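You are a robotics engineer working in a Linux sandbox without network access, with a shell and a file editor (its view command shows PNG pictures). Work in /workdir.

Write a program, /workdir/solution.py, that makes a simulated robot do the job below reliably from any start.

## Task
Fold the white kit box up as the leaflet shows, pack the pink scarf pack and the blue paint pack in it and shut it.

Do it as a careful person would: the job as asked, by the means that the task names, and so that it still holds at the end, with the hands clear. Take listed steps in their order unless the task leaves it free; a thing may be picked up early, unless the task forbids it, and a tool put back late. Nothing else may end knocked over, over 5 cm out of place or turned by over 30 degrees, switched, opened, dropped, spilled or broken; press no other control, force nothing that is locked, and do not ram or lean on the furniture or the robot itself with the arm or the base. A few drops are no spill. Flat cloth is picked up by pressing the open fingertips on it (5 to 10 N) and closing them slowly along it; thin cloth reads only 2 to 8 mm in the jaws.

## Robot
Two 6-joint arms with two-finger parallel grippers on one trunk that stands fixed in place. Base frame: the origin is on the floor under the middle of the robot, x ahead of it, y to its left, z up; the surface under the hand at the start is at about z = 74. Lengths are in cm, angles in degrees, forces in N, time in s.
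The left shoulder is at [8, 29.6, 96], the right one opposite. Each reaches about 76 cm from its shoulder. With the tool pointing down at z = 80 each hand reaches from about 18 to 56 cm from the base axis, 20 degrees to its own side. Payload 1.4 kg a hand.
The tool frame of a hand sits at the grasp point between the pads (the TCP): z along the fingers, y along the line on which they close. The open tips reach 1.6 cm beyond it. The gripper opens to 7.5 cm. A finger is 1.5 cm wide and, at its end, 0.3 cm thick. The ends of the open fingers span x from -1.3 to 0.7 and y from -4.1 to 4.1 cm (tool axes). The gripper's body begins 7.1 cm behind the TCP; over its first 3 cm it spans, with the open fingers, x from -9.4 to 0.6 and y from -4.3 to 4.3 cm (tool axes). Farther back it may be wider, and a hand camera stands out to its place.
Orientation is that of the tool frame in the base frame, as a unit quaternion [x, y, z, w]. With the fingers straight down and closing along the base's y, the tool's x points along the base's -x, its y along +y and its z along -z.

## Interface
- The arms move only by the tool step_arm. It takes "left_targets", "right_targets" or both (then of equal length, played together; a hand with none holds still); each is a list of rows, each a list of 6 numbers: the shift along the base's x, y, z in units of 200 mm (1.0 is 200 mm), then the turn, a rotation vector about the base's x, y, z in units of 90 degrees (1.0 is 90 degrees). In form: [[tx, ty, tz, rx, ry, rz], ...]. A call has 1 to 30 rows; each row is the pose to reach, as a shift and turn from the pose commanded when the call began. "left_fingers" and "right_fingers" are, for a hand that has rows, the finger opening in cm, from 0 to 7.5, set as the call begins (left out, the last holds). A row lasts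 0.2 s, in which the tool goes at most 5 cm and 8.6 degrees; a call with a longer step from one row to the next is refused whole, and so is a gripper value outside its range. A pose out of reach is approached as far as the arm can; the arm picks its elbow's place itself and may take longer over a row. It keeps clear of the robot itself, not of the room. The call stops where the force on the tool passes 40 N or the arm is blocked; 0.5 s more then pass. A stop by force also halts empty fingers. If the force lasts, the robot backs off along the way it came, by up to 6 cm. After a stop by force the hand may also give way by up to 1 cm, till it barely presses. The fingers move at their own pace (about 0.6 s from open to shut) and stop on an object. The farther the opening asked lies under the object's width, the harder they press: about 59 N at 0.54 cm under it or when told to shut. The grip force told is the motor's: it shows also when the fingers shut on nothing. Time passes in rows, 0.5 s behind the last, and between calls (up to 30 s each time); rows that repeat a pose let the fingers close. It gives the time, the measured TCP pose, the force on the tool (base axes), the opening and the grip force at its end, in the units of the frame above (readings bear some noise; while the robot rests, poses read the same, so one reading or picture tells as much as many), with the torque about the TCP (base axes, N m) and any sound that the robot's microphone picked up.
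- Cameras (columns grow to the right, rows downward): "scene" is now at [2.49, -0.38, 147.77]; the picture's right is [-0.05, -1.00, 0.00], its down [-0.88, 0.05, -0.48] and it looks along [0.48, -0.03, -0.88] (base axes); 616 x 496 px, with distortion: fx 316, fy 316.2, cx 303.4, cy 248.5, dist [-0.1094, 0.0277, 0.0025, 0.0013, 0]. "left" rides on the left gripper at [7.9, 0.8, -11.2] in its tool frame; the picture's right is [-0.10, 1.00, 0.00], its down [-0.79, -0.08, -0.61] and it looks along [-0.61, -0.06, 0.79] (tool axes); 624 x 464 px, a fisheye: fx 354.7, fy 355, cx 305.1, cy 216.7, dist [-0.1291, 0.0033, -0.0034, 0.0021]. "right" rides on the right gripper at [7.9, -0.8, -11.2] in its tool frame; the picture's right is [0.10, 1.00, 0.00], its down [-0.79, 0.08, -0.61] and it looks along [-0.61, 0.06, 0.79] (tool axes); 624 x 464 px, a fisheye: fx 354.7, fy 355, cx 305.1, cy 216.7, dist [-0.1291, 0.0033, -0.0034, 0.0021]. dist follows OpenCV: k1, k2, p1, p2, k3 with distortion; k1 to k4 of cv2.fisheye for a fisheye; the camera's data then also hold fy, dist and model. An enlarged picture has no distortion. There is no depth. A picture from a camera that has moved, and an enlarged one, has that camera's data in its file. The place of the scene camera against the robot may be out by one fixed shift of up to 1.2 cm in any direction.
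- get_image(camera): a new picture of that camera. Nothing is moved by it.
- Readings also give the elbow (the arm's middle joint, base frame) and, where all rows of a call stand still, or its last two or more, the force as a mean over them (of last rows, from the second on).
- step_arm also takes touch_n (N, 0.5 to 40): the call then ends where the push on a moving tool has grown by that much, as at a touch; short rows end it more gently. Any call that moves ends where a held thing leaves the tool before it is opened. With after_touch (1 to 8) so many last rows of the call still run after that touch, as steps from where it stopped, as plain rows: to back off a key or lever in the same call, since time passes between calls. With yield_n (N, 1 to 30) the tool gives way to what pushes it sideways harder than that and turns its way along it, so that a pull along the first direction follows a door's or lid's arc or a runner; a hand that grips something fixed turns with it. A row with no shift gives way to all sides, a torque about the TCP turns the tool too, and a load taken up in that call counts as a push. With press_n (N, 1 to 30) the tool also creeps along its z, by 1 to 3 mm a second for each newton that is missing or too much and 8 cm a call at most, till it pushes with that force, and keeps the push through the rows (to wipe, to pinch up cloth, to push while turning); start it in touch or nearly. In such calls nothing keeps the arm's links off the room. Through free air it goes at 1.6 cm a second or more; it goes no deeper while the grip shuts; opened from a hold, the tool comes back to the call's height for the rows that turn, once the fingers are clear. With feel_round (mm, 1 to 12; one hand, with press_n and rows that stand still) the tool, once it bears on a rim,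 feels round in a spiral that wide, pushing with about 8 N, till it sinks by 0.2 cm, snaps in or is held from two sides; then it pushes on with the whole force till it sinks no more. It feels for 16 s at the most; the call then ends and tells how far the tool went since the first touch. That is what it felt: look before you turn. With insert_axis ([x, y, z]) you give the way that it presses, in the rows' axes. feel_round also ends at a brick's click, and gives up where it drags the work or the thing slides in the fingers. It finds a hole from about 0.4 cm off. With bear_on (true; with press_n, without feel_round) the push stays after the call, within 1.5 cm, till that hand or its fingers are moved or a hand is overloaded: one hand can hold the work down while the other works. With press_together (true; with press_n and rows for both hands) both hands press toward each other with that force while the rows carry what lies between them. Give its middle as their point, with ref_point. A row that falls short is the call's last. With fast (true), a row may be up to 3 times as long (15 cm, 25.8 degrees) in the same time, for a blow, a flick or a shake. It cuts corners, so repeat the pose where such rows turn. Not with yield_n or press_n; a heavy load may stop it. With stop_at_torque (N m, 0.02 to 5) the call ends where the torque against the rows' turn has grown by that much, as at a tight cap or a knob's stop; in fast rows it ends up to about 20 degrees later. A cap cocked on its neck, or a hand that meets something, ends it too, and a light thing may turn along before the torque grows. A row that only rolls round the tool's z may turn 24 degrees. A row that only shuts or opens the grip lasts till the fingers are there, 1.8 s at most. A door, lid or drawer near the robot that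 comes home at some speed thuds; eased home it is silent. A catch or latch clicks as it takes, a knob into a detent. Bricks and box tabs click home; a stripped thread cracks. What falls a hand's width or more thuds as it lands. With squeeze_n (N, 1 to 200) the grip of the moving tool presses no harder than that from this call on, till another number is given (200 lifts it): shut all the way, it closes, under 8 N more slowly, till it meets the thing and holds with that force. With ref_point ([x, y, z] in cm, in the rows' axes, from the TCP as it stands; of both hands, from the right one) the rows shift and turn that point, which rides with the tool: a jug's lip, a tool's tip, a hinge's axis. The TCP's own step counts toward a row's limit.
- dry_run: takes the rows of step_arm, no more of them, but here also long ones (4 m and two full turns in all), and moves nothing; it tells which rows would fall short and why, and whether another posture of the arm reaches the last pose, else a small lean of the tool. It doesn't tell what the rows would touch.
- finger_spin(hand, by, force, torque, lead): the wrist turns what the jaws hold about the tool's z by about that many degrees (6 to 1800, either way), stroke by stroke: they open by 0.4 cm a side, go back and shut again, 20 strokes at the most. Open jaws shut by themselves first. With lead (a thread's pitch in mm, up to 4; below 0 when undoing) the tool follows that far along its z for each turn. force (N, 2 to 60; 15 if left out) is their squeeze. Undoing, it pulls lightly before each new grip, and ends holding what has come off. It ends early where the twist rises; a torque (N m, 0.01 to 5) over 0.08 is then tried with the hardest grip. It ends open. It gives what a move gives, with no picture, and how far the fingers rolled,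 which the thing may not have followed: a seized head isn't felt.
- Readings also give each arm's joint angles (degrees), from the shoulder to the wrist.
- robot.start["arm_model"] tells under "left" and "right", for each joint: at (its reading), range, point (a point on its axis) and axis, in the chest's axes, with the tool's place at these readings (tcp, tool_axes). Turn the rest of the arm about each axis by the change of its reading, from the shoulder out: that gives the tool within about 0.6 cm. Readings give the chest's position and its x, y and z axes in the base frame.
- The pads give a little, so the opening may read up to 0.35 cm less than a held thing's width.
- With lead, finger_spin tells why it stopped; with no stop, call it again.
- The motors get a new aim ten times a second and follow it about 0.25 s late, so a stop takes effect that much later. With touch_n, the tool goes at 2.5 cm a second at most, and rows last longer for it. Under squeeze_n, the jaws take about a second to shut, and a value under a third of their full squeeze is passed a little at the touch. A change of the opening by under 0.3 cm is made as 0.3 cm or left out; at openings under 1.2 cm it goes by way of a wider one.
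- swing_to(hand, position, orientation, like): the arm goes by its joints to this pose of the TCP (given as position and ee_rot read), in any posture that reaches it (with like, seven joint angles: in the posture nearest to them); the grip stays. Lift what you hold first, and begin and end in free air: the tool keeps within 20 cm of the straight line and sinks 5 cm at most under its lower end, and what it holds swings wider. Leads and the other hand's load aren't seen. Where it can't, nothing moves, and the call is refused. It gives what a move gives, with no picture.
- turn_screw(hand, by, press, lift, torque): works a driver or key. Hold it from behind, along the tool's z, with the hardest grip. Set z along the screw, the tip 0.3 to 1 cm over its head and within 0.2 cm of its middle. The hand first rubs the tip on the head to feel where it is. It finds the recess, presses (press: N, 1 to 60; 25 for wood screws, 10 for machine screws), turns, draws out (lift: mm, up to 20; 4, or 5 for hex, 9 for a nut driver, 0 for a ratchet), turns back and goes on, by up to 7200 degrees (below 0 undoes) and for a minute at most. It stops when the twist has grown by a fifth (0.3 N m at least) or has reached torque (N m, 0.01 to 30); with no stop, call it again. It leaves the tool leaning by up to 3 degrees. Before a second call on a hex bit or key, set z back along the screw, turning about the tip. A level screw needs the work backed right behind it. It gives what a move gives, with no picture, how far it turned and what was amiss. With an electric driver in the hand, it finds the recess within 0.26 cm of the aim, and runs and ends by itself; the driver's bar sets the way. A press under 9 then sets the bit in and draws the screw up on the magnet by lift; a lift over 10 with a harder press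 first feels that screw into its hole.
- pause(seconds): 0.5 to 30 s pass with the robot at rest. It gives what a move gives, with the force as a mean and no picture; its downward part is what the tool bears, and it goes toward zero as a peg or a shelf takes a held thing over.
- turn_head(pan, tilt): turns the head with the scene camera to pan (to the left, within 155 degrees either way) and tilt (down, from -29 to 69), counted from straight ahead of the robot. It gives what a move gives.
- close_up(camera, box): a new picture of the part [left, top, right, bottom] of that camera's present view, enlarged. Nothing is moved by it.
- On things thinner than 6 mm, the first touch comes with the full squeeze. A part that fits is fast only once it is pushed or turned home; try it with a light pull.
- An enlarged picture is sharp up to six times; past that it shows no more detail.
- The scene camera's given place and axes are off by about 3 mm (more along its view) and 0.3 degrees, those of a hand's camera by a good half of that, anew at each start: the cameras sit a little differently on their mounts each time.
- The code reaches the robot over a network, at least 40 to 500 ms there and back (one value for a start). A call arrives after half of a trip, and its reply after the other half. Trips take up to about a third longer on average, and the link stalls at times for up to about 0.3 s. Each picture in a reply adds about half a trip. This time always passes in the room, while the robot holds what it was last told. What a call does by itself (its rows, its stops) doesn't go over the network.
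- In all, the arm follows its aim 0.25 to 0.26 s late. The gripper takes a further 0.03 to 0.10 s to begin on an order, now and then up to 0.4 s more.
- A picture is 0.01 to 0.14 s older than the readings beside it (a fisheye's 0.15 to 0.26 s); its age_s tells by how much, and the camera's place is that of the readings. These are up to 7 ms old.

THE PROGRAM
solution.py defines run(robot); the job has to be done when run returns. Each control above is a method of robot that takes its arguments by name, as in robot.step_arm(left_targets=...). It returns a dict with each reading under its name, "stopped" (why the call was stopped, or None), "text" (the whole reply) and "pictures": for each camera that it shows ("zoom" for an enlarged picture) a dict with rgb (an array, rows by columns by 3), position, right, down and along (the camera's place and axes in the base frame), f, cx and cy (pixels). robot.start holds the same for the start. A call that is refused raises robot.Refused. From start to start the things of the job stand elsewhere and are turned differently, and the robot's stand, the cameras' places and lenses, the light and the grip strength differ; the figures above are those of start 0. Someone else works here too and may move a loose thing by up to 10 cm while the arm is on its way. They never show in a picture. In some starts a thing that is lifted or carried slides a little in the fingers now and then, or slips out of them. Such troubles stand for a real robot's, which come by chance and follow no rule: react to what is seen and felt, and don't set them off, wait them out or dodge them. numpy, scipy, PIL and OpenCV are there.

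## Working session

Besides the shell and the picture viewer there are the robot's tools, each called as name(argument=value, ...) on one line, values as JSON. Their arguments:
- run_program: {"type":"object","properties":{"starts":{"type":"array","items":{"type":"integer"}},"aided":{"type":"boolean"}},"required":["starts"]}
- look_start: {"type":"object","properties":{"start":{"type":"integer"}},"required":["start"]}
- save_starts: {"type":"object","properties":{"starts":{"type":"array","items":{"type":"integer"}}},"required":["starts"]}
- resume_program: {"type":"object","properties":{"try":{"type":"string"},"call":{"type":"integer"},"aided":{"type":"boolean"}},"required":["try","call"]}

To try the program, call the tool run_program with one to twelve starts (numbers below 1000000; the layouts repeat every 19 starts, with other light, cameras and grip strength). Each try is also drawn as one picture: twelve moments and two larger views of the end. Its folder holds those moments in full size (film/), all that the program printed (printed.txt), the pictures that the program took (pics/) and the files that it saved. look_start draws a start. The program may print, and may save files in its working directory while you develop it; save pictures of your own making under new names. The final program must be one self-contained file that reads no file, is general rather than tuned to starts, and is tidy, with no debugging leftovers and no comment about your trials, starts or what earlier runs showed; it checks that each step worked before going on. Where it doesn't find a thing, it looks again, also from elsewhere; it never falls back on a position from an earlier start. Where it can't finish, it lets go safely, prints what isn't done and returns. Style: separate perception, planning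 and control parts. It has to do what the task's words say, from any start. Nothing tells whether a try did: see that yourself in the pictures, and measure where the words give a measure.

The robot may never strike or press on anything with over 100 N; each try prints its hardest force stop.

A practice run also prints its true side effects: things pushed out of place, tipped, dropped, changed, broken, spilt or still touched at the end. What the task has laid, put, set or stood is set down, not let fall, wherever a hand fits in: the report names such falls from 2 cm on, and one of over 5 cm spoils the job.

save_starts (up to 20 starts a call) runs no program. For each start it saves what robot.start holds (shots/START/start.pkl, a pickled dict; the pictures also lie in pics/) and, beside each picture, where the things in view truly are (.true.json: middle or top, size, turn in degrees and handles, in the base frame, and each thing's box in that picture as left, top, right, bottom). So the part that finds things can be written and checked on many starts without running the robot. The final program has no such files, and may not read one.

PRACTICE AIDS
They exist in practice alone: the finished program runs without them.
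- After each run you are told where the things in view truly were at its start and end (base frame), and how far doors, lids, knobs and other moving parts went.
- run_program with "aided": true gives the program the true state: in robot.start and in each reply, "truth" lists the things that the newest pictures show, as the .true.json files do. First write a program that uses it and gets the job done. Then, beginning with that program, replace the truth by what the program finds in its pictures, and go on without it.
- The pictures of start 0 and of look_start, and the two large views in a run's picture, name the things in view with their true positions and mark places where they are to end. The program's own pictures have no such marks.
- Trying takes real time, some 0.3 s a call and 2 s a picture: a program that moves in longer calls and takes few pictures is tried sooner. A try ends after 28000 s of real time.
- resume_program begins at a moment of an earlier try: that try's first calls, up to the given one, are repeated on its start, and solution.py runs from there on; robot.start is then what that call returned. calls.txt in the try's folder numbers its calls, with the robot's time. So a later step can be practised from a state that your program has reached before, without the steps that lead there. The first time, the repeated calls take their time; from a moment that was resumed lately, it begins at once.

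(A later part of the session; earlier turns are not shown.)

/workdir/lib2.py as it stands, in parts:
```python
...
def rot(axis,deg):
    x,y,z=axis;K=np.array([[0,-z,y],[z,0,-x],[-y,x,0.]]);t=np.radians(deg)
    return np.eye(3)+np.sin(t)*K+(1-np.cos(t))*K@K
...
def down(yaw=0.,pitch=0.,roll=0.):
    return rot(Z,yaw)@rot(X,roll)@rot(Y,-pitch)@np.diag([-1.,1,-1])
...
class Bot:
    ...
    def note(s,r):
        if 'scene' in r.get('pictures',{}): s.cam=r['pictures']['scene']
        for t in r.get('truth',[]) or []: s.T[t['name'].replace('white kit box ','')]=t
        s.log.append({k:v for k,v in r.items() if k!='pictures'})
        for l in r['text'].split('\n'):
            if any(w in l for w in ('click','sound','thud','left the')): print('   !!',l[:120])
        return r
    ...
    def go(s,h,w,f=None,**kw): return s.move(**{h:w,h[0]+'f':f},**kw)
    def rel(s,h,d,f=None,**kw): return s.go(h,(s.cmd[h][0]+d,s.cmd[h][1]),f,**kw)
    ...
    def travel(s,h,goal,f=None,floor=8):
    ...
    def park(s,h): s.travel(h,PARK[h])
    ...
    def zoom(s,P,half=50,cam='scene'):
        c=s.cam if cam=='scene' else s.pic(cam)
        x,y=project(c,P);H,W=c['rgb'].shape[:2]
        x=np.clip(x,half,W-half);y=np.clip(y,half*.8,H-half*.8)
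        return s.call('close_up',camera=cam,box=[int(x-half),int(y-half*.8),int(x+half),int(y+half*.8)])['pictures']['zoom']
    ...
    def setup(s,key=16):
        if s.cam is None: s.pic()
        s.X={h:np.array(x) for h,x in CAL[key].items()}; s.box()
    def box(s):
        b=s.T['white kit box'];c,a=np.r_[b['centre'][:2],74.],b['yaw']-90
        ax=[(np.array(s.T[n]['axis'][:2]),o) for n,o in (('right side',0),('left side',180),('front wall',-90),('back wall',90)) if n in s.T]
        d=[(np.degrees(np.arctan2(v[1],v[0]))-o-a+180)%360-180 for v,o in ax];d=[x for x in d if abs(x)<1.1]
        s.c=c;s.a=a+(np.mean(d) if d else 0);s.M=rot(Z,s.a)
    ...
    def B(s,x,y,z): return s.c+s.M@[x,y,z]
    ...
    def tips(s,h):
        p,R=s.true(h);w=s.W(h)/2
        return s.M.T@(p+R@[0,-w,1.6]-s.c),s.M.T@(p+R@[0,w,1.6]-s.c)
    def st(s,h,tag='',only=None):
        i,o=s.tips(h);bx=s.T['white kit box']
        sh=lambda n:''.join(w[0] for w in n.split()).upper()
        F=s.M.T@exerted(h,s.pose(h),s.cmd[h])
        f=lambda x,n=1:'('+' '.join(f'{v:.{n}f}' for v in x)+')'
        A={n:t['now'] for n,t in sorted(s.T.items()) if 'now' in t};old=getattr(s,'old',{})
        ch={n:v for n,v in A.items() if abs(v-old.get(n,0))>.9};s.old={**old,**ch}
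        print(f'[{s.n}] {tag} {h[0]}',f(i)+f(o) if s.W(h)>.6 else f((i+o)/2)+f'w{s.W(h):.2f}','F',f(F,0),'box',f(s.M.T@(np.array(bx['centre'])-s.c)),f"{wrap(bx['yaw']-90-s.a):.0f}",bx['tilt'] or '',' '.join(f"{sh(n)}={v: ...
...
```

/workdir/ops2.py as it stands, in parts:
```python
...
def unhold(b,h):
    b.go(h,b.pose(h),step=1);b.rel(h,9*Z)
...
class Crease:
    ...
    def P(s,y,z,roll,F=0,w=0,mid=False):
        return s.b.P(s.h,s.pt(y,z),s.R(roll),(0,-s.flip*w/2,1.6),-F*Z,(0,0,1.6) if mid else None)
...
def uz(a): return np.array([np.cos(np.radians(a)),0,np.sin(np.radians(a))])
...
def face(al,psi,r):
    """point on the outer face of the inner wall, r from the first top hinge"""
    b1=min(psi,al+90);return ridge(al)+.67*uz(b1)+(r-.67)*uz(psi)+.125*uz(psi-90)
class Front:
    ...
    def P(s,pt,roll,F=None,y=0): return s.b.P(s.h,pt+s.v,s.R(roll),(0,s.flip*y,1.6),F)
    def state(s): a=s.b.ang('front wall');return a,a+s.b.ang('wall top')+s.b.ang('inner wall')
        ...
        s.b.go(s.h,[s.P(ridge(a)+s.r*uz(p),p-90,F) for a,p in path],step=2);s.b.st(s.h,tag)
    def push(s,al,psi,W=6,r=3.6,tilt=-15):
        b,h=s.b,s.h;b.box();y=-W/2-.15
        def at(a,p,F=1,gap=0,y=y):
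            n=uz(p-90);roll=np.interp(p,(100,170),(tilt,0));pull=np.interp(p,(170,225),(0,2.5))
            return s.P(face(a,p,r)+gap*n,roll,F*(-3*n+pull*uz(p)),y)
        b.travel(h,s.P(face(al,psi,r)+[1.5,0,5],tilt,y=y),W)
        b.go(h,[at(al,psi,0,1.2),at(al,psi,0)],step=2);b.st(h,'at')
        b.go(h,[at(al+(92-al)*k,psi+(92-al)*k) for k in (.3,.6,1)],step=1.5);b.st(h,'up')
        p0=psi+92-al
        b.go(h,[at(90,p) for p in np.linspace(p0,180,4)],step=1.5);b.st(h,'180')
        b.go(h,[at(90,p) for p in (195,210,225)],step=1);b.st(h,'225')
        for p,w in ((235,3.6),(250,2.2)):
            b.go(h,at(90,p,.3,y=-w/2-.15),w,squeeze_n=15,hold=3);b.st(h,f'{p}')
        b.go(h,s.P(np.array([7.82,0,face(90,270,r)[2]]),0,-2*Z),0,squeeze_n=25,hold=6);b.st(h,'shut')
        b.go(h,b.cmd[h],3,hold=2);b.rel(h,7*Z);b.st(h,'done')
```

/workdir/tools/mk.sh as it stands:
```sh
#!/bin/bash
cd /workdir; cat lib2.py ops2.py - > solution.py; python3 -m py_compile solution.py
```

resume_program(try="032_start16", call=143, aided=true)

```text
start 16: the program ran to its end; ended at 527 s after 67 calls; force stops 0; side effects: none; picture: runs/034_start16/film.png
truly, at the start (base frame, cm): white kit box middle [40.0, -0.3, 74.1], turned 141.0 degrees; pink scarf pack middle [65.1, -1.8, 75.0], turned 87.0 degrees; white kit box inside top [39.9, -0.4, 74.3], turned 141.0 degrees; blue paint pack middle [65.9, 16.3, 74.9], turned -165.0 degrees; white kit box back wall middle [33.3, -8.7, 74.1], turned to -0.0 degrees (shut 90.0, open 0.0); white kit box right front ear middle [38.0, 15.1, 74.1], turned to -0.0 degrees (shut 90.0, open 0.0); white kit box lid middle [26.9, -16.6, 74.1], turned to 0.0 degrees (shut 90.0, open 0.0); white kit box right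 back ear middle [24.6, -1.6, 74.1], turned to 0.0 degrees (shut 90.0, open 0.0); white kit box right side middle [31.2, 6.7, 74.1], turned to 0.0 degrees (shut 90.0, open 0.0); white kit box left back ear middle [42.0, -15.7, 74.1], turned to 0.0 degrees (shut 90.0, open 0.0); white kit box right lid wing middle [18.7, -10.5, 74.1], turned to 0.0 degrees (shut 90.0, open 0.0); white kit box left lid wing middle [34.6, -23.3, 74.1], turned to 0.0 degrees (shut 90.0, open 0.0); white kit box front wall middle [46.7, 8.0, 74.1], turned to -0.0 degrees (shut 90.0, open 0.0); white kit box wall top middle [48.5, 10.3, 74.1], turned to -0.0 degrees (shut 90.0, open 0.0); white kit box inner wall middle [50.3, 12.5, 74.1], turned to -0.0 degrees (shut 90.0, open 0.0); white kit box lid flap middle [20.8, -24.2, 74.1], turned to 0.0 degrees (shut 90.0, open 0.0)
truly, at the end (base frame, cm): white kit box middle [32.3, -4.5, 74.1], turned 141.0 degrees; pink scarf pack middle [65.1, -1.8, 75.0], turned 87.0 degrees; white kit box inside top [32.2, -4.6, 74.3], turned 141.0 degrees; blue paint pack middle [65.9, 16.3, 74.9], turned -165.0 degrees; white kit box left lid wing middle [27.0, -27.4, 74.2], turned to 0.5 degrees (shut 90.0, open 0.0); kit box leaflet middle [49.0, -30.0, 87.3], turned -132.0 degrees; white kit box lid flap middle [13.1, -28.4, 74.2], turned to 0.1 degrees (shut 90.0, open 0.0); white kit box lid middle [19.2, -20.8, 74.2], turned to -0.0 degrees (shut 90.0, open 0.0); white kit box left back ear middle [31.9, -14.7, 77.0], turned to 81.3 degrees (shut 90.0, open 0.0); white kit box back wall middle [25.6, -12.8, 74.2], turned to 0.0 degrees (shut 90.0, open 0.0); white kit box left side middle [39.3, -10.0, 76.7], turned to 84.3 degrees (shut 90.0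, open 0.0); white kit box right lid wing middle [11.1, -14.7, 74.2], turned to 0.3 degrees (shut 90.0, open 0.0); white kit box right back ear middle [22.4, -7.1, 77.0], turned to 81.4 degrees (shut 90.0, open 0.0); white kit box right front ear middle [32.6, 5.4, 77.0], turned to 88.8 degrees (shut 90.0, open 0.0); white kit box inner wall middle [38.3, 3.0, 80.5], turned to 31.5 degrees (shut 90.0, open 0.0); white kit box wall top middle [39.5, 4.4, 78.4], turned to 52.0 degrees (shut 90.0, open 0.0)
truly, parts that move: white kit box back wall turns from 90 (shut) to 0 (open) degrees: -0 at the start, -0.4 to 2.3 on the way, 0 at the end; white kit box right front ear turns from 90 (shut) to 0 (open) degrees: -0 at the start, -0 to 148.9 on the way, 88.8 at the end; white kit box lid turns from 90 (shut) to 0 (open) degrees: 0 at the start, -0.1 to 0.3 on the way, -0 at the end; white kit box right back ear turns from 90 (shut) to 0 (open) degrees: 0 at the start, 0 to 81.9 on the way, 81.4 at the end; white kit box right side turns from 90 (shut) to 0 (open) degrees: 0 at the start, 0 to 90 on the way, 84.1 at the end; white kit box left back ear turns from 90 (shut) to 0 (open) degrees: 0 at the start, 0 to 81.8 on the way, 81.3 at the end; white kit box right lid wing turns from 90 (shut) to 0 (open) degrees: 0 at the start, 0 to 0.3 on the way, 0.3 at the end; white kit box left lid wing turns from 90 (shut) to 0 (open) degrees: 0 at the start, 0 to 0.6 on the way, 0.5 at the end
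(-16, -6) (0, 15, 75)
[5] hold r (-16.0 -6.3 0.2)w0.00 F (0 0 -11) box (0.0 0.0 0.2) -0  
[8] pinch l (9.3 5.7 3.3)w0.21 F (-0 0 -2) box (0.0 0.0 0.2) -0  
[9] over l (4.7 6.6 2.9)w0.21 F (1 -0 -2) box (0.1 -0.1 0.2) -0  RFE=149 RS=90
[13] done l (6.2 5.7 7.6)(9.2 5.6 7.6) F (-0 -0 -0) box (0.1 -0.1 0.2) -0  RFE=89 RS=81
left front ear ('right', -1, 0, 0, 150) 20.0
hold left 12 (-16, -6) (30, 0, -15)
[21] hold l (-15.9 -5.9 0.5)w0.00 F (0 0 -12) box (0.0 0.0 0.2) -0  
[24] pinch r (9.7 -5.1 3.6)w0.23 F (0 0 0) box (0.0 0.0 0.2) -0  
[25] over r (3.9 -6.3 3.1)w0.23 F (0 -0 -1) box (0.0 0.0 0.2) -0  LFE=149 LS=91
[29] done r (6.0 -4.7 8.0)(9.1 -4.6 8.0) F (0 -0 1) box (0.0 0.0 0.2) -0  LFE=89 LS=81
inner wall (np.float64(17.031222920257036), 'left', 1, 0, array([13.93,  1.8 ,  0.  ]))
[37] seat l (13.5 1.7 0.3)(17.3 1.7 0.2) F (0 0 -8) box (-0.2 -0.0 0.2) -0  IW=13
[38] pinch l (13.3 1.9 2.7)w0.21 F (1 0 -1) box (-0.1 0.0 0.1) -0  FW=5 IW=24 WT=60
hold right 8 (-5, -5) (15, 0, -105)
[42] hold r (-5.0 -4.7 0.3)w0.00 F (0 -0 -11) box (-0.1 0.0 0.1) -0  
[43] up l (12.9 1.8 4.1)w0.21 F (-0 0 2) box (-0.1 0.0 0.2) -0 1 FW=16 IW=20 WT=58
[44] up l (12.3 1.7 5.5)w0.21 F (-1 -0 3) box (-0.1 -0.1 0.5) -0 2 BW=2 FW=28 IW=16 WT=49
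[45] up l (11.2 1.7 6.7)w0.21 F (-2 -0 2) box (-0.1 -0.1 0.5) -0 2 FW=45 IW=10 WT=38
[46] up l (9.8 1.8 7.4)w0.21 F (-3 -0 2) box (-0.1 0.0 0.4) -0 1 FW=61 IW=6 WT=28
[47] up l (9.0 1.9 7.6)w0.21 F (-3 -1 2) box (-0.2 0.1 0.4) 1 1 BW=1 FW=70 IW=3 WT=23
[49] relax l (10.8 1.8 7.0)w0.21 F (0 -0 -0) box (-0.1 0.0 0.4) -0 2 FW=54 IW=9 WT=31
[51] released l (8.9 1.6 10.8)(12.9 1.6 11.2) F (-0 0 -0) box (-0.3 0.0 0.1) -0  FW=39
[53] at l (13.2 1.8 6.9)(18.9 1.8 4.8) F (-0 -0 -0) box (-0.1 0.1 0.1) -0  
[54] up l (5.6 1.7 7.7)(11.5 1.7 6.6) F (-1 0 -1) box (-0.1 0.1 0.1) -0  FW=84 IW=14 WT=45
[55] 180 l (4.8 1.7 6.5)(10.8 1.7 6.4) F (0 0 -7) box (-0.1 0.1 0.1) -0  FW=87 IW=27 LFE=92 RFE=92 WT=52
[56] 225 l (5.0 1.7 3.9)(11.0 1.6 3.8) F (2 0 -6) box (-0.1 0.1 0.1) -0  IW=39 LFE=89 LS=88 RFE=89 RS=88 WT=81
[57] 235 l (5.2 1.6 3.9)(8.9 1.6 3.8) F (2 -0 -5) box (0.0 0.0 0.1) -0  IW=37 WT=84
[58] 250 l (6.3 1.6 3.7)(8.5 1.6 3.7) F (1 -0 -6) box (0.0 0.0 0.1) -0  FW=89 IW=41 LS=90 RS=90 WT=97
[59] shut l (6.9 1.6 3.6)(8.3 1.6 3.6) F (0 -0 -7) box (0.0 0.0 0.1) -0  IW=64 WT=96
[61] done l (6.3 1.9 8.8)(9.2 1.9 8.8) F (0 0 -0) box (-0.1 0.1 0.1) -0  FW=50 IW=32 LS=84 RS=84 WT=52
[66]  l (29.6 28.5 22.6)(31.8 30.5 22.5) F (-0 -0 -2) box (-0.1 0.1 0.1) -0
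```

```bash
cd /workdir; python3 - <<'E'
s=open('ops2.py').read()
a=s.index("    def push(s,al")
s=s[:a]+'''    def push(s,al,psi,W=6,r=4.,tilt=-15,last=240,N=5):
        b,h=s.b,s.h;b.box();y=-W/2-.15
        def at(a,p,F=1,gap=0,y=y):
            n=uz(p-90);roll=np.interp(p,(100,170),(tilt,0));pull=np.interp(p,(170,225),(0,3))
            return s.P(face(a,p,r)+gap*n,roll,F*(-np.interp(p,(110,160),(2.5,N))*n+pull*uz(p)),y)
        b.travel(h,s.P(face(al,psi,r)+[1.5,0,5],tilt,y=y),W)
        b.go(h,[at(al,psi,0,1.2),at(al,psi,0)],step=2)
        p0=min(psi+92-al,175)
        b.go(h,[at(al+(90-al)*k,psi+(p0-psi)*k,k) for k in (.3,.6,1)],step=1.5);b.st(h,'up')
        b.go(h,[at(90,p) for p in np.linspace(p0,180,4)],step=1.5);b.st(h,'180')
        b.go(h,[at(90,p) for p in np.linspace(180,last,6)],step=1);b.st(h,'deep')
        z=b.tips(h)[0][2]
        b.go(h,s.P(np.array([7.8,0,z]),0,-4*Z),0,squeeze_n=12,hold=8);b.st(h,'shut')
        z=b.tips(h)[0][2]
        b.go(h,s.P(np.array([7.8,0,z]),0),0,squeeze_n=30,hold=3);b.st(h,'30')
        b.go(h,s.P(np.array([7.8,0,z]),0),0,squeeze_n=200,hold=3);b.st(h,'60')
        b.go(h,s.P(np.array([7.8,0,z]),0,-10*Z),hold=3);b.st(h,'down')
        b.go(h,s.P(np.array([7.8,0,z]),0),3,hold=2);b.rel(h,7*Z);b.st(h,'done')
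'''
open('ops2.py','w').write(s)
E
tools/mk.sh <<'E'
def exp(b):
    b.setup(16);b.st('left')
    f=Front(b,1,0);f.v=1.8*Y
    f.push(*f.state())
    if f.state()[1]<250: f.push(*f.state(),r=4.5,last=225)
    b.park('left');unhold(b,'right');b.park('right');b.st('left')
    b.zoom(b.B(5,0,2),60)
E
```

```text
(no output)
```

resume_program(try="034_start16", call=204, aided=true)

```text
start 16: the program ran to its end; ended at 543 s after 18 calls; force stops 0; side effects: none; picture: runs/035_start16/film.png
truly, at the start (base frame, cm): white kit box middle [40.0, -0.3, 74.1], turned 141.0 degrees; pink scarf pack middle [65.1, -1.8, 75.0], turned 87.0 degrees; white kit box inside top [39.9, -0.4, 74.3], turned 141.0 degrees; blue paint pack middle [65.9, 16.3, 74.9], turned -165.0 degrees; white kit box back wall middle [33.3, -8.7, 74.1], turned to -0.0 degrees (shut 90.0, open 0.0); white kit box right front ear middle [38.0, 15.1, 74.1], turned to -0.0 degrees (shut 90.0, open 0.0); white kit box lid middle [26.9, -16.6, 74.1], turned to 0.0 degrees (shut 90.0, open 0.0); white kit box right back ear middle [24.6, -1.6, 74.1], turned to 0.0 degrees (shut 90.0, open 0.0); white kit box right side middle [31.2, 6.7, 74.1], turned to 0.0 degrees (shut 90.0, open 0.0); white kit box left back ear middle [42.0, -15.7, 74.1], turned to 0.0 degrees (shut 90.0, open 0.0); white kit box right lid wing middle [18.7, -10.5, 74.1], turned to 0.0 degrees (shut 90.0, open 0.0); white kit box left lid wing middle [34.6, -23.3, 74.1], turned to 0.0 degrees (shut 90.0, open 0.0); white kit box front wall middle [46.7, 8.0, 74.1], turned to -0.0 degrees (shut 90.0, open 0.0); white kit box wall top middle [48.5, 10.3, 74.1], turned to -0.0 degrees (shut 90.0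, open 0.0); white kit box inner wall middle [50.3, 12.5, 74.1], turned to -0.0 degrees (shut 90.0, open 0.0); white kit box lid flap middle [20.8, -24.2, 74.1], turned to 0.0 degrees (shut 90.0, open 0.0)
truly, at the end (base frame, cm): white kit box middle [32.1, -4.7, 74.1], turned 141.0 degrees; pink scarf pack middle [65.1, -1.8, 75.0], turned 87.0 degrees; white kit box inside top [32.0, -4.8, 74.3], turned 141.0 degrees; blue paint pack middle [65.9, 16.3, 74.9], turned -165.0 degrees; white kit box left lid wing middle [26.6, -27.6, 74.2], turned to 0.5 degrees (shut 90.0, open 0.0); white kit box lid flap middle [12.7, -28.5, 74.2], turned to 0.1 degrees (shut 90.0, open 0.0); white kit box lid middle [18.9, -20.9, 74.1], turned to -0.0 degrees (shut 90.0, open 0.0); kit box leaflet middle [49.0, -30.0, 87.3], turned -132.0 degrees; white kit box left back ear middle [31.2, -15.5, 76.8], turned to 66.4 degrees (shut 90.0, open 0.0); white kit box back wall middle [25.3, -13.0, 74.1], turned to 0.0 degrees (shut 90.0, open 0.0); white kit box right back ear middle [22.3, -7.3, 76.8], turned to 81.4 degrees (shut 90.0, open 0.0); white kit box left side middle [38.9, -10.2, 76.7], turned to 88.5 degrees (shut 90.0, open 0.0); white kit box right front ear middle [32.6, 5.1, 76.8], turned to 89.6 degrees (shut 90.0, open 0.0); white kit box wall top middle [37.1, 1.4, 79.3], turned to 75.7 degrees (shut 90.0, open 0.0); white kit box right side middle [25.3, 0.8, 76.7], turned to 88.5 degrees (shut 90.0, open 0.0); white kit box front wall middle [37.3, 1.7, 76.7], turned to 89.6 degrees (shut 90.0, open 0.0)
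truly, parts that move: white kit box back wall turns from 90 (shut) to 0 (open) degrees: -0 at the start, -0.4 to 2.3 on the way, 0 at the end; white kit box right front ear turns from 90 (shut) to 0 (open) degrees: -0 at the start, -0 to 148.9 on the way, 89.6 at the end; white kit box lid turns from 90 (shut) to 0 (open) degrees: 0 at the start, -0.2 to 0.3 on the way, -0 at the end; white kit box right back ear turns from 90 (shut) to 0 (open) degrees: 0 at the start, 0 to 81.9 on the way, 81.4 at the end; white kit box right side turns from 90 (shut) to 0 (open) degrees: 0 at the start, 0 to 90.6 on the way, 88.5 at the end; white kit box left back ear turns from 90 (shut) to 0 (open) degrees: 0 at the start, 0 to 81.8 on the way, 66.4 at the end; white kit box right lid wing turns from 90 (shut) to 0 (open) degrees: 0 at the start, 0 to 0.3 on the way, 0.3 at the end; white kit box left lid wing turns from 90 (shut) to 0 (open) degrees: 0 at the start, 0 to 0.6 on the way, 0.5 at the end
[1]  l (6.3 1.8 8.8)(9.3 1.8 8.8) F (0 0 0) box (0.0 0.0 0.1) -0  FW=50 IW=32 LBE=81 LFE=89 LS=84 RBE=81 RFE=89 RS=84 WT=52
[4] up l (4.8 1.6 5.5)(10.7 1.6 5.6) F (-1 0 -4) box (0.0 0.0 0.1) -0  FW=80 IW=37 LFE=96 RFE=97 WT=65
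[5] 180 l (4.8 1.6 5.3)(10.8 1.5 5.4) F (-1 -0 -5) box (0.0 0.0 0.1) -0  LS=85 RS=85
[6] deep l (5.8 1.6 2.4)(11.8 1.5 2.4) F (3 0 -5) box (0.0 0.0 0.1) -0  FW=87 IW=70 LFE=90 LS=91 RFE=90 RS=91 WT=77
[7] shut l (6.0 1.6 2.1)(8.6 1.6 2.1) F (1 0 -3) box (0.1 -0.0 0.1) -0  FW=88 IW=65 LS=89 RS=89 WT=89
[8] 30 l (6.5 1.7 2.2)(8.2 1.7 2.2) F (1 0 -0) box (0.1 -0.0 0.2) -0  IW=80 WT=84
[9] 60 l (7.3 1.7 2.3)(8.2 1.7 2.3) F (-0 0 -1) box (0.1 -0.0 0.2) -0 1 FW=90 IW=108 WT=72
[10] down l (7.4 1.7 2.1)(8.2 1.7 2.1) F (0 0 -10) box (0.1 -0.0 0.1) -0  
[12] done l (6.5 1.8 9.1)(9.5 1.8 9.1) F (-1 -0 -0) box (0.1 -0.0 0.1) -0  IW=104 WT=75
[17]  l (29.6 28.4 22.4)(31.8 30.4 22.4) F (-0 -1 -1) box (-0.3 0.0 0.1) -0  LBE=66
```

```bash
cd /workdir; python3 - <<'E'
import pickle
L=pickle.load(open('runs/035_start16/log.pkl','rb'))
for i in (7,8,9,10): print(i,[l for l in L[i]['text'].split('\n') if not l.startswith(('right_','clock','chest','head','left joints','right joints','left_p','left_e','left_w','left_j'))],[k for k in L[i] if not k.startswith(('left','right'))])
for i in range(12,18):
    T={t['name'].replace('white kit box ',''):t for t in L[i].get('truth',[])}
    print(i,L[i]['right_position'],T.get('left back ear',{}).get('now'))
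print(T['inner wall'] if 'inner wall' in T else list(T))
E
ls runs/035_start16/pics
```

```text
7 ['left_contact_force: [5.8, -6.9, 0.0]', 'left_mean force: [-0.89, -0.04, 1.63]', 'left_gripper_width: 2.57', 'left_gripper_force: 1.6'] ['stopped', 'text', 'clock', 'chest position', 'chest axes', 'head pan, tilt', 'truth', 'cmd']
8 ['left_contact_force: [-2.7, 3.5, -0.3]', 'left_mean force: [0.9, -0.39, -1.26]', 'left_gripper_width: 1.74', 'left_gripper_force: 27.7'] ['stopped', 'text', 'clock', 'chest position', 'chest axes', 'head pan, tilt', 'truth', 'cmd']
9 ['left_contact_force: [-1.6, 1.6, -0.1]', 'left_mean force: [-1.07, 1.84, -0.33]', 'left_gripper_width: 0.86', 'left_gripper_force: 55.3'] ['stopped', 'text', 'clock', 'chest position', 'chest axes', 'head pan, tilt', 'truth', 'cmd']
10 ['left_contact_force: [-0.2, 0.4, 8.7]', 'left_mean force: [0.3, -0.11, 9.42]', 'left_gripper_width: 0.86', 'left_gripper_force: 54.6'] ['stopped', 'text', 'clock', 'chest position', 'chest axes', 'head pan, tilt', 'truth', 'cmd']
12 [32.46, -11.08, 75.73] 81.3
13 [32.46, -11.08, 75.73] 81.3
14 [32.51, -11.16, 75.72] 81.3
15 [29.16, -13.42, 82.49] 66.4
16 [28.13, -36.0, 92.36] 66.4
17 [24.58, -40.08, 95.55] 66.4
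['white kit box', 'pink scarf pack', 'inside', 'blue paint pack', 'left lid wing', 'lid flap', 'lid', 'kit box leaflet', 'left back ear', 'back wall', 'right lid wing', 'right back ear', 'left side', 'desk fan plug', 'right front ear', 'wall top']
249_scene.json
249_scene.png
267_zoom.json
267_zoom.png
```

View /workdir/runs/035_start16/pics/267_zoom.png

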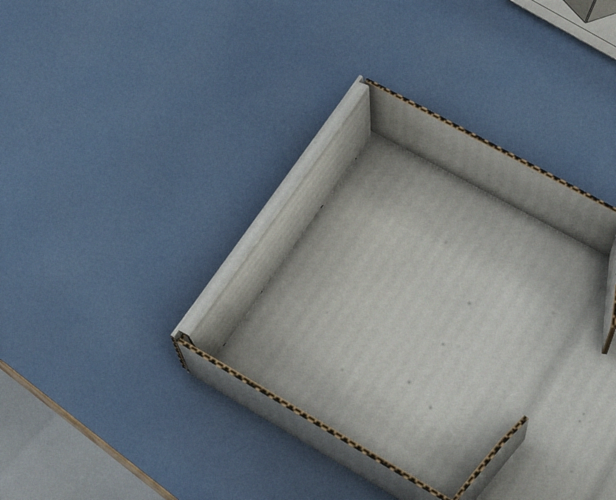

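```bash
cd /workdir; python3 - <<'E'
s=open('lib2.py').read()
s=s.replace("if any(w in l for w in ('click','sound','thud','left the')): print('   !!',l[:120])","if not l.startswith(('left_','right_','clock','chest','head','left joints','right joints','stops so')) and s.n and 'pictures' not in r.get('text','')[:0] and not r.get('pictures') and len(l)>3 and not l.startswith('truth'): print('   !!',l[:120])")
open('lib2.py','w').write(s)
E
tools/mk.sh <<'E'
def exp(b):
    b.setup(16);b.st('left');h='left'
    L=down(0-b.a,10) if 0 else down(-180+90+0,0)@rot(Z,0)
    L=down(-90,0)
    pt=np.array([7.55,0,5.55])
    b.travel(h,b.P(h,pt+4*Z,L),0)
    b.go(h,b.P(h,pt,L),step=1.5);b.st(h,'at')
    for F in (4,8,14,20,26):
        b.go(h,b.P(h,pt-.2*Z,L,F=-F*Z),step=1,hold=1);b.st(h,f'{F}')
    b.go(h,b.P(h,pt,L),step=1.5);b.rel(h,4*Z);b.st(h,'off')
    b.park(h)
    b.zoom(b.B(7,0,2),40)
E
```

```text
(no output)
```

resume_program(try="035_start16", call=222, aided=true)

```text
start 16: the program ran to its end; ended at 558 s after 12 calls; force stops 0; side effects: none; picture: runs/036_start16/film.png
truly, at the start (base frame, cm): white kit box middle [40.0, -0.3, 74.1], turned 141.0 degrees; pink scarf pack middle [65.1, -1.8, 75.0], turned 87.0 degrees; white kit box inside top [39.9, -0.4, 74.3], turned 141.0 degrees; blue paint pack middle [65.9, 16.3, 74.9], turned -165.0 degrees; white kit box back wall middle [33.3, -8.7, 74.1], turned to -0.0 degrees (shut 90.0, open 0.0); white kit box right front ear middle [38.0, 15.1, 74.1], turned to -0.0 degrees (shut 90.0, open 0.0); white kit box lid middle [26.9, -16.6, 74.1], turned to 0.0 degrees (shut 90.0, open 0.0); white kit box right back ear middle [24.6, -1.6, 74.1], turned to 0.0 degrees (shut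 90.0, open 0.0); white kit box right side middle [31.2, 6.7, 74.1], turned to 0.0 degrees (shut 90.0, open 0.0); white kit box left back ear middle [42.0, -15.7, 74.1], turned to 0.0 degrees (shut 90.0, open 0.0); white kit box right lid wing middle [18.7, -10.5, 74.1], turned to 0.0 degrees (shut 90.0, open 0.0); white kit box left lid wing middle [34.6, -23.3, 74.1], turned to 0.0 degrees (shut 90.0, open 0.0); white kit box front wall middle [46.7, 8.0, 74.1], turned to -0.0 degrees (shut 90.0, open 0.0); white kit box wall top middle [48.5, 10.3, 74.1], turned to -0.0 degrees (shut 90.0, open 0.0); white kit box inner wall middle [50.3, 12.5, 74.1], turned to -0.0 degrees (shut 90.0, open 0.0); white kit box lid flap middle [20.8, -24.2, 74.1], turned to 0.0 degrees (shut 90.0, open 0.0)
truly, at the end (base frame, cm): white kit box middle [32.1, -4.7, 74.2], turned 141.0 degrees; pink scarf pack middle [65.1, -1.8, 75.0], turned 87.0 degrees; white kit box inside top [32.0, -4.8, 74.3], turned 141.0 degrees; blue paint pack middle [65.9, 16.3, 74.9], turned -165.0 degrees; white kit box left lid wing middle [26.6, -27.6, 74.2], turned to 0.5 degrees (shut 90.0, open 0.0); white kit box lid flap middle [12.7, -28.5, 74.2], turned to 0.1 degrees (shut 90.0, open 0.0); white kit box lid middle [18.9, -20.9, 74.1], turned to 0.0 degrees (shut 90.0, open 0.0); kit box leaflet middle [49.0, -30.0, 87.3], turned -132.0 degrees; white kit box left back ear middle [31.1, -15.4, 76.7], turned to 66.6 degrees (shut 90.0, open 0.0); white kit box back wall middle [25.3, -13.0, 74.1], turned to -0.0 degrees (shut 90.0, open 0.0); white kit box right lid wing middle [10.8, -14.7, 74.2], turned to 0.3 degrees (shut 90.0, open 0.0); white kit box right back ear middle [22.3, -7.4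, 76.7], turned to 81.4 degrees (shut 90.0, open 0.0); white kit box left side middle [38.8, -10.2, 76.7], turned to 89.3 degrees (shut 90.0, open 0.0); white kit box right front ear middle [32.6, 5.0, 76.7], turned to 89.6 degrees (shut 90.0, open 0.0); white kit box wall top middle [37.1, 1.4, 79.2], turned to 90.8 degrees (shut 90.0, open 0.0); white kit box right side middle [25.4, 0.8, 76.7], turned to 89.3 degrees (shut 90.0, open 0.0)
truly, parts that move: white kit box back wall turns from 90 (shut) to 0 (open) degrees: -0 at the start, -0 to 0.6 on the way, -0 at the end; white kit box right front ear turns from 90 (shut) to 0 (open) degrees: -0 at the start, -0 to 97.7 on the way, 89.6 at the end; white kit box lid turns from 90 (shut) to 0 (open) degrees: 0 at the start, -0.2 to 0 on the way, 0 at the end; white kit box right back ear turns from 90 (shut) to 0 (open) degrees: 0 at the start, 0 to 81.4 on the way, 81.4 at the end; white kit box right side turns from 90 (shut) to 0 (open) degrees: 0 at the start, 0 to 90.6 on the way, 89.3 at the end; white kit box left back ear turns from 90 (shut) to 0 (open) degrees: 0 at the start, 0 to 81.3 on the way, 66.6 at the end; white kit box right lid wing turns from 90 (shut) to 0 (open) degrees: 0 at the start, 0 to 0.3 on the way, 0.3 at the end; white kit box left lid wing turns from 90 (shut) to 0 (open) degrees: 0 at the start, 0 to 0.5 on the way, 0.5 at the end
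[1]  l (29.8 28.4 22.4)(32.1 30.4 22.4) F (0 0 0) box (0.0 0.0 0.1) -0  LBE=66 LS=88 RBE=81 RFE=90 RS=88 WT=76
[3] at l (7.3 -0.0 5.8)w0.00 F (1 0 -1) box (0.0 0.0 0.1) -0  FW=90 IW=103 LFE=90
[4] 4 l (7.5 -0.0 5.3)w0.00 F (1 0 -4) box (0.0 0.0 0.1) -0  IW=101 WT=78
   !! heard: click, click
[5] 8 l (7.4 0.0 5.2)w0.00 F (1 1 -8) box (0.0 0.0 0.1) -0  IW=98 WT=81
[6] 14 l (7.4 0.0 5.2)w0.00 F (1 0 -13) box (0.0 0.0 0.1) -0  
[7] 20 l (7.4 0.1 5.0)w0.00 F (1 0 -19) box (0.0 0.0 0.1) -0  IW=94 WT=85
[8] 26 l (7.4 0.1 4.9)w0.00 F (1 1 -25) box (0.0 0.0 0.1) -0  IW=88 WT=91
[10] off l (7.5 0.2 9.3)w0.00 F (1 0 0) box (0.0 0.0 0.2) -0
```

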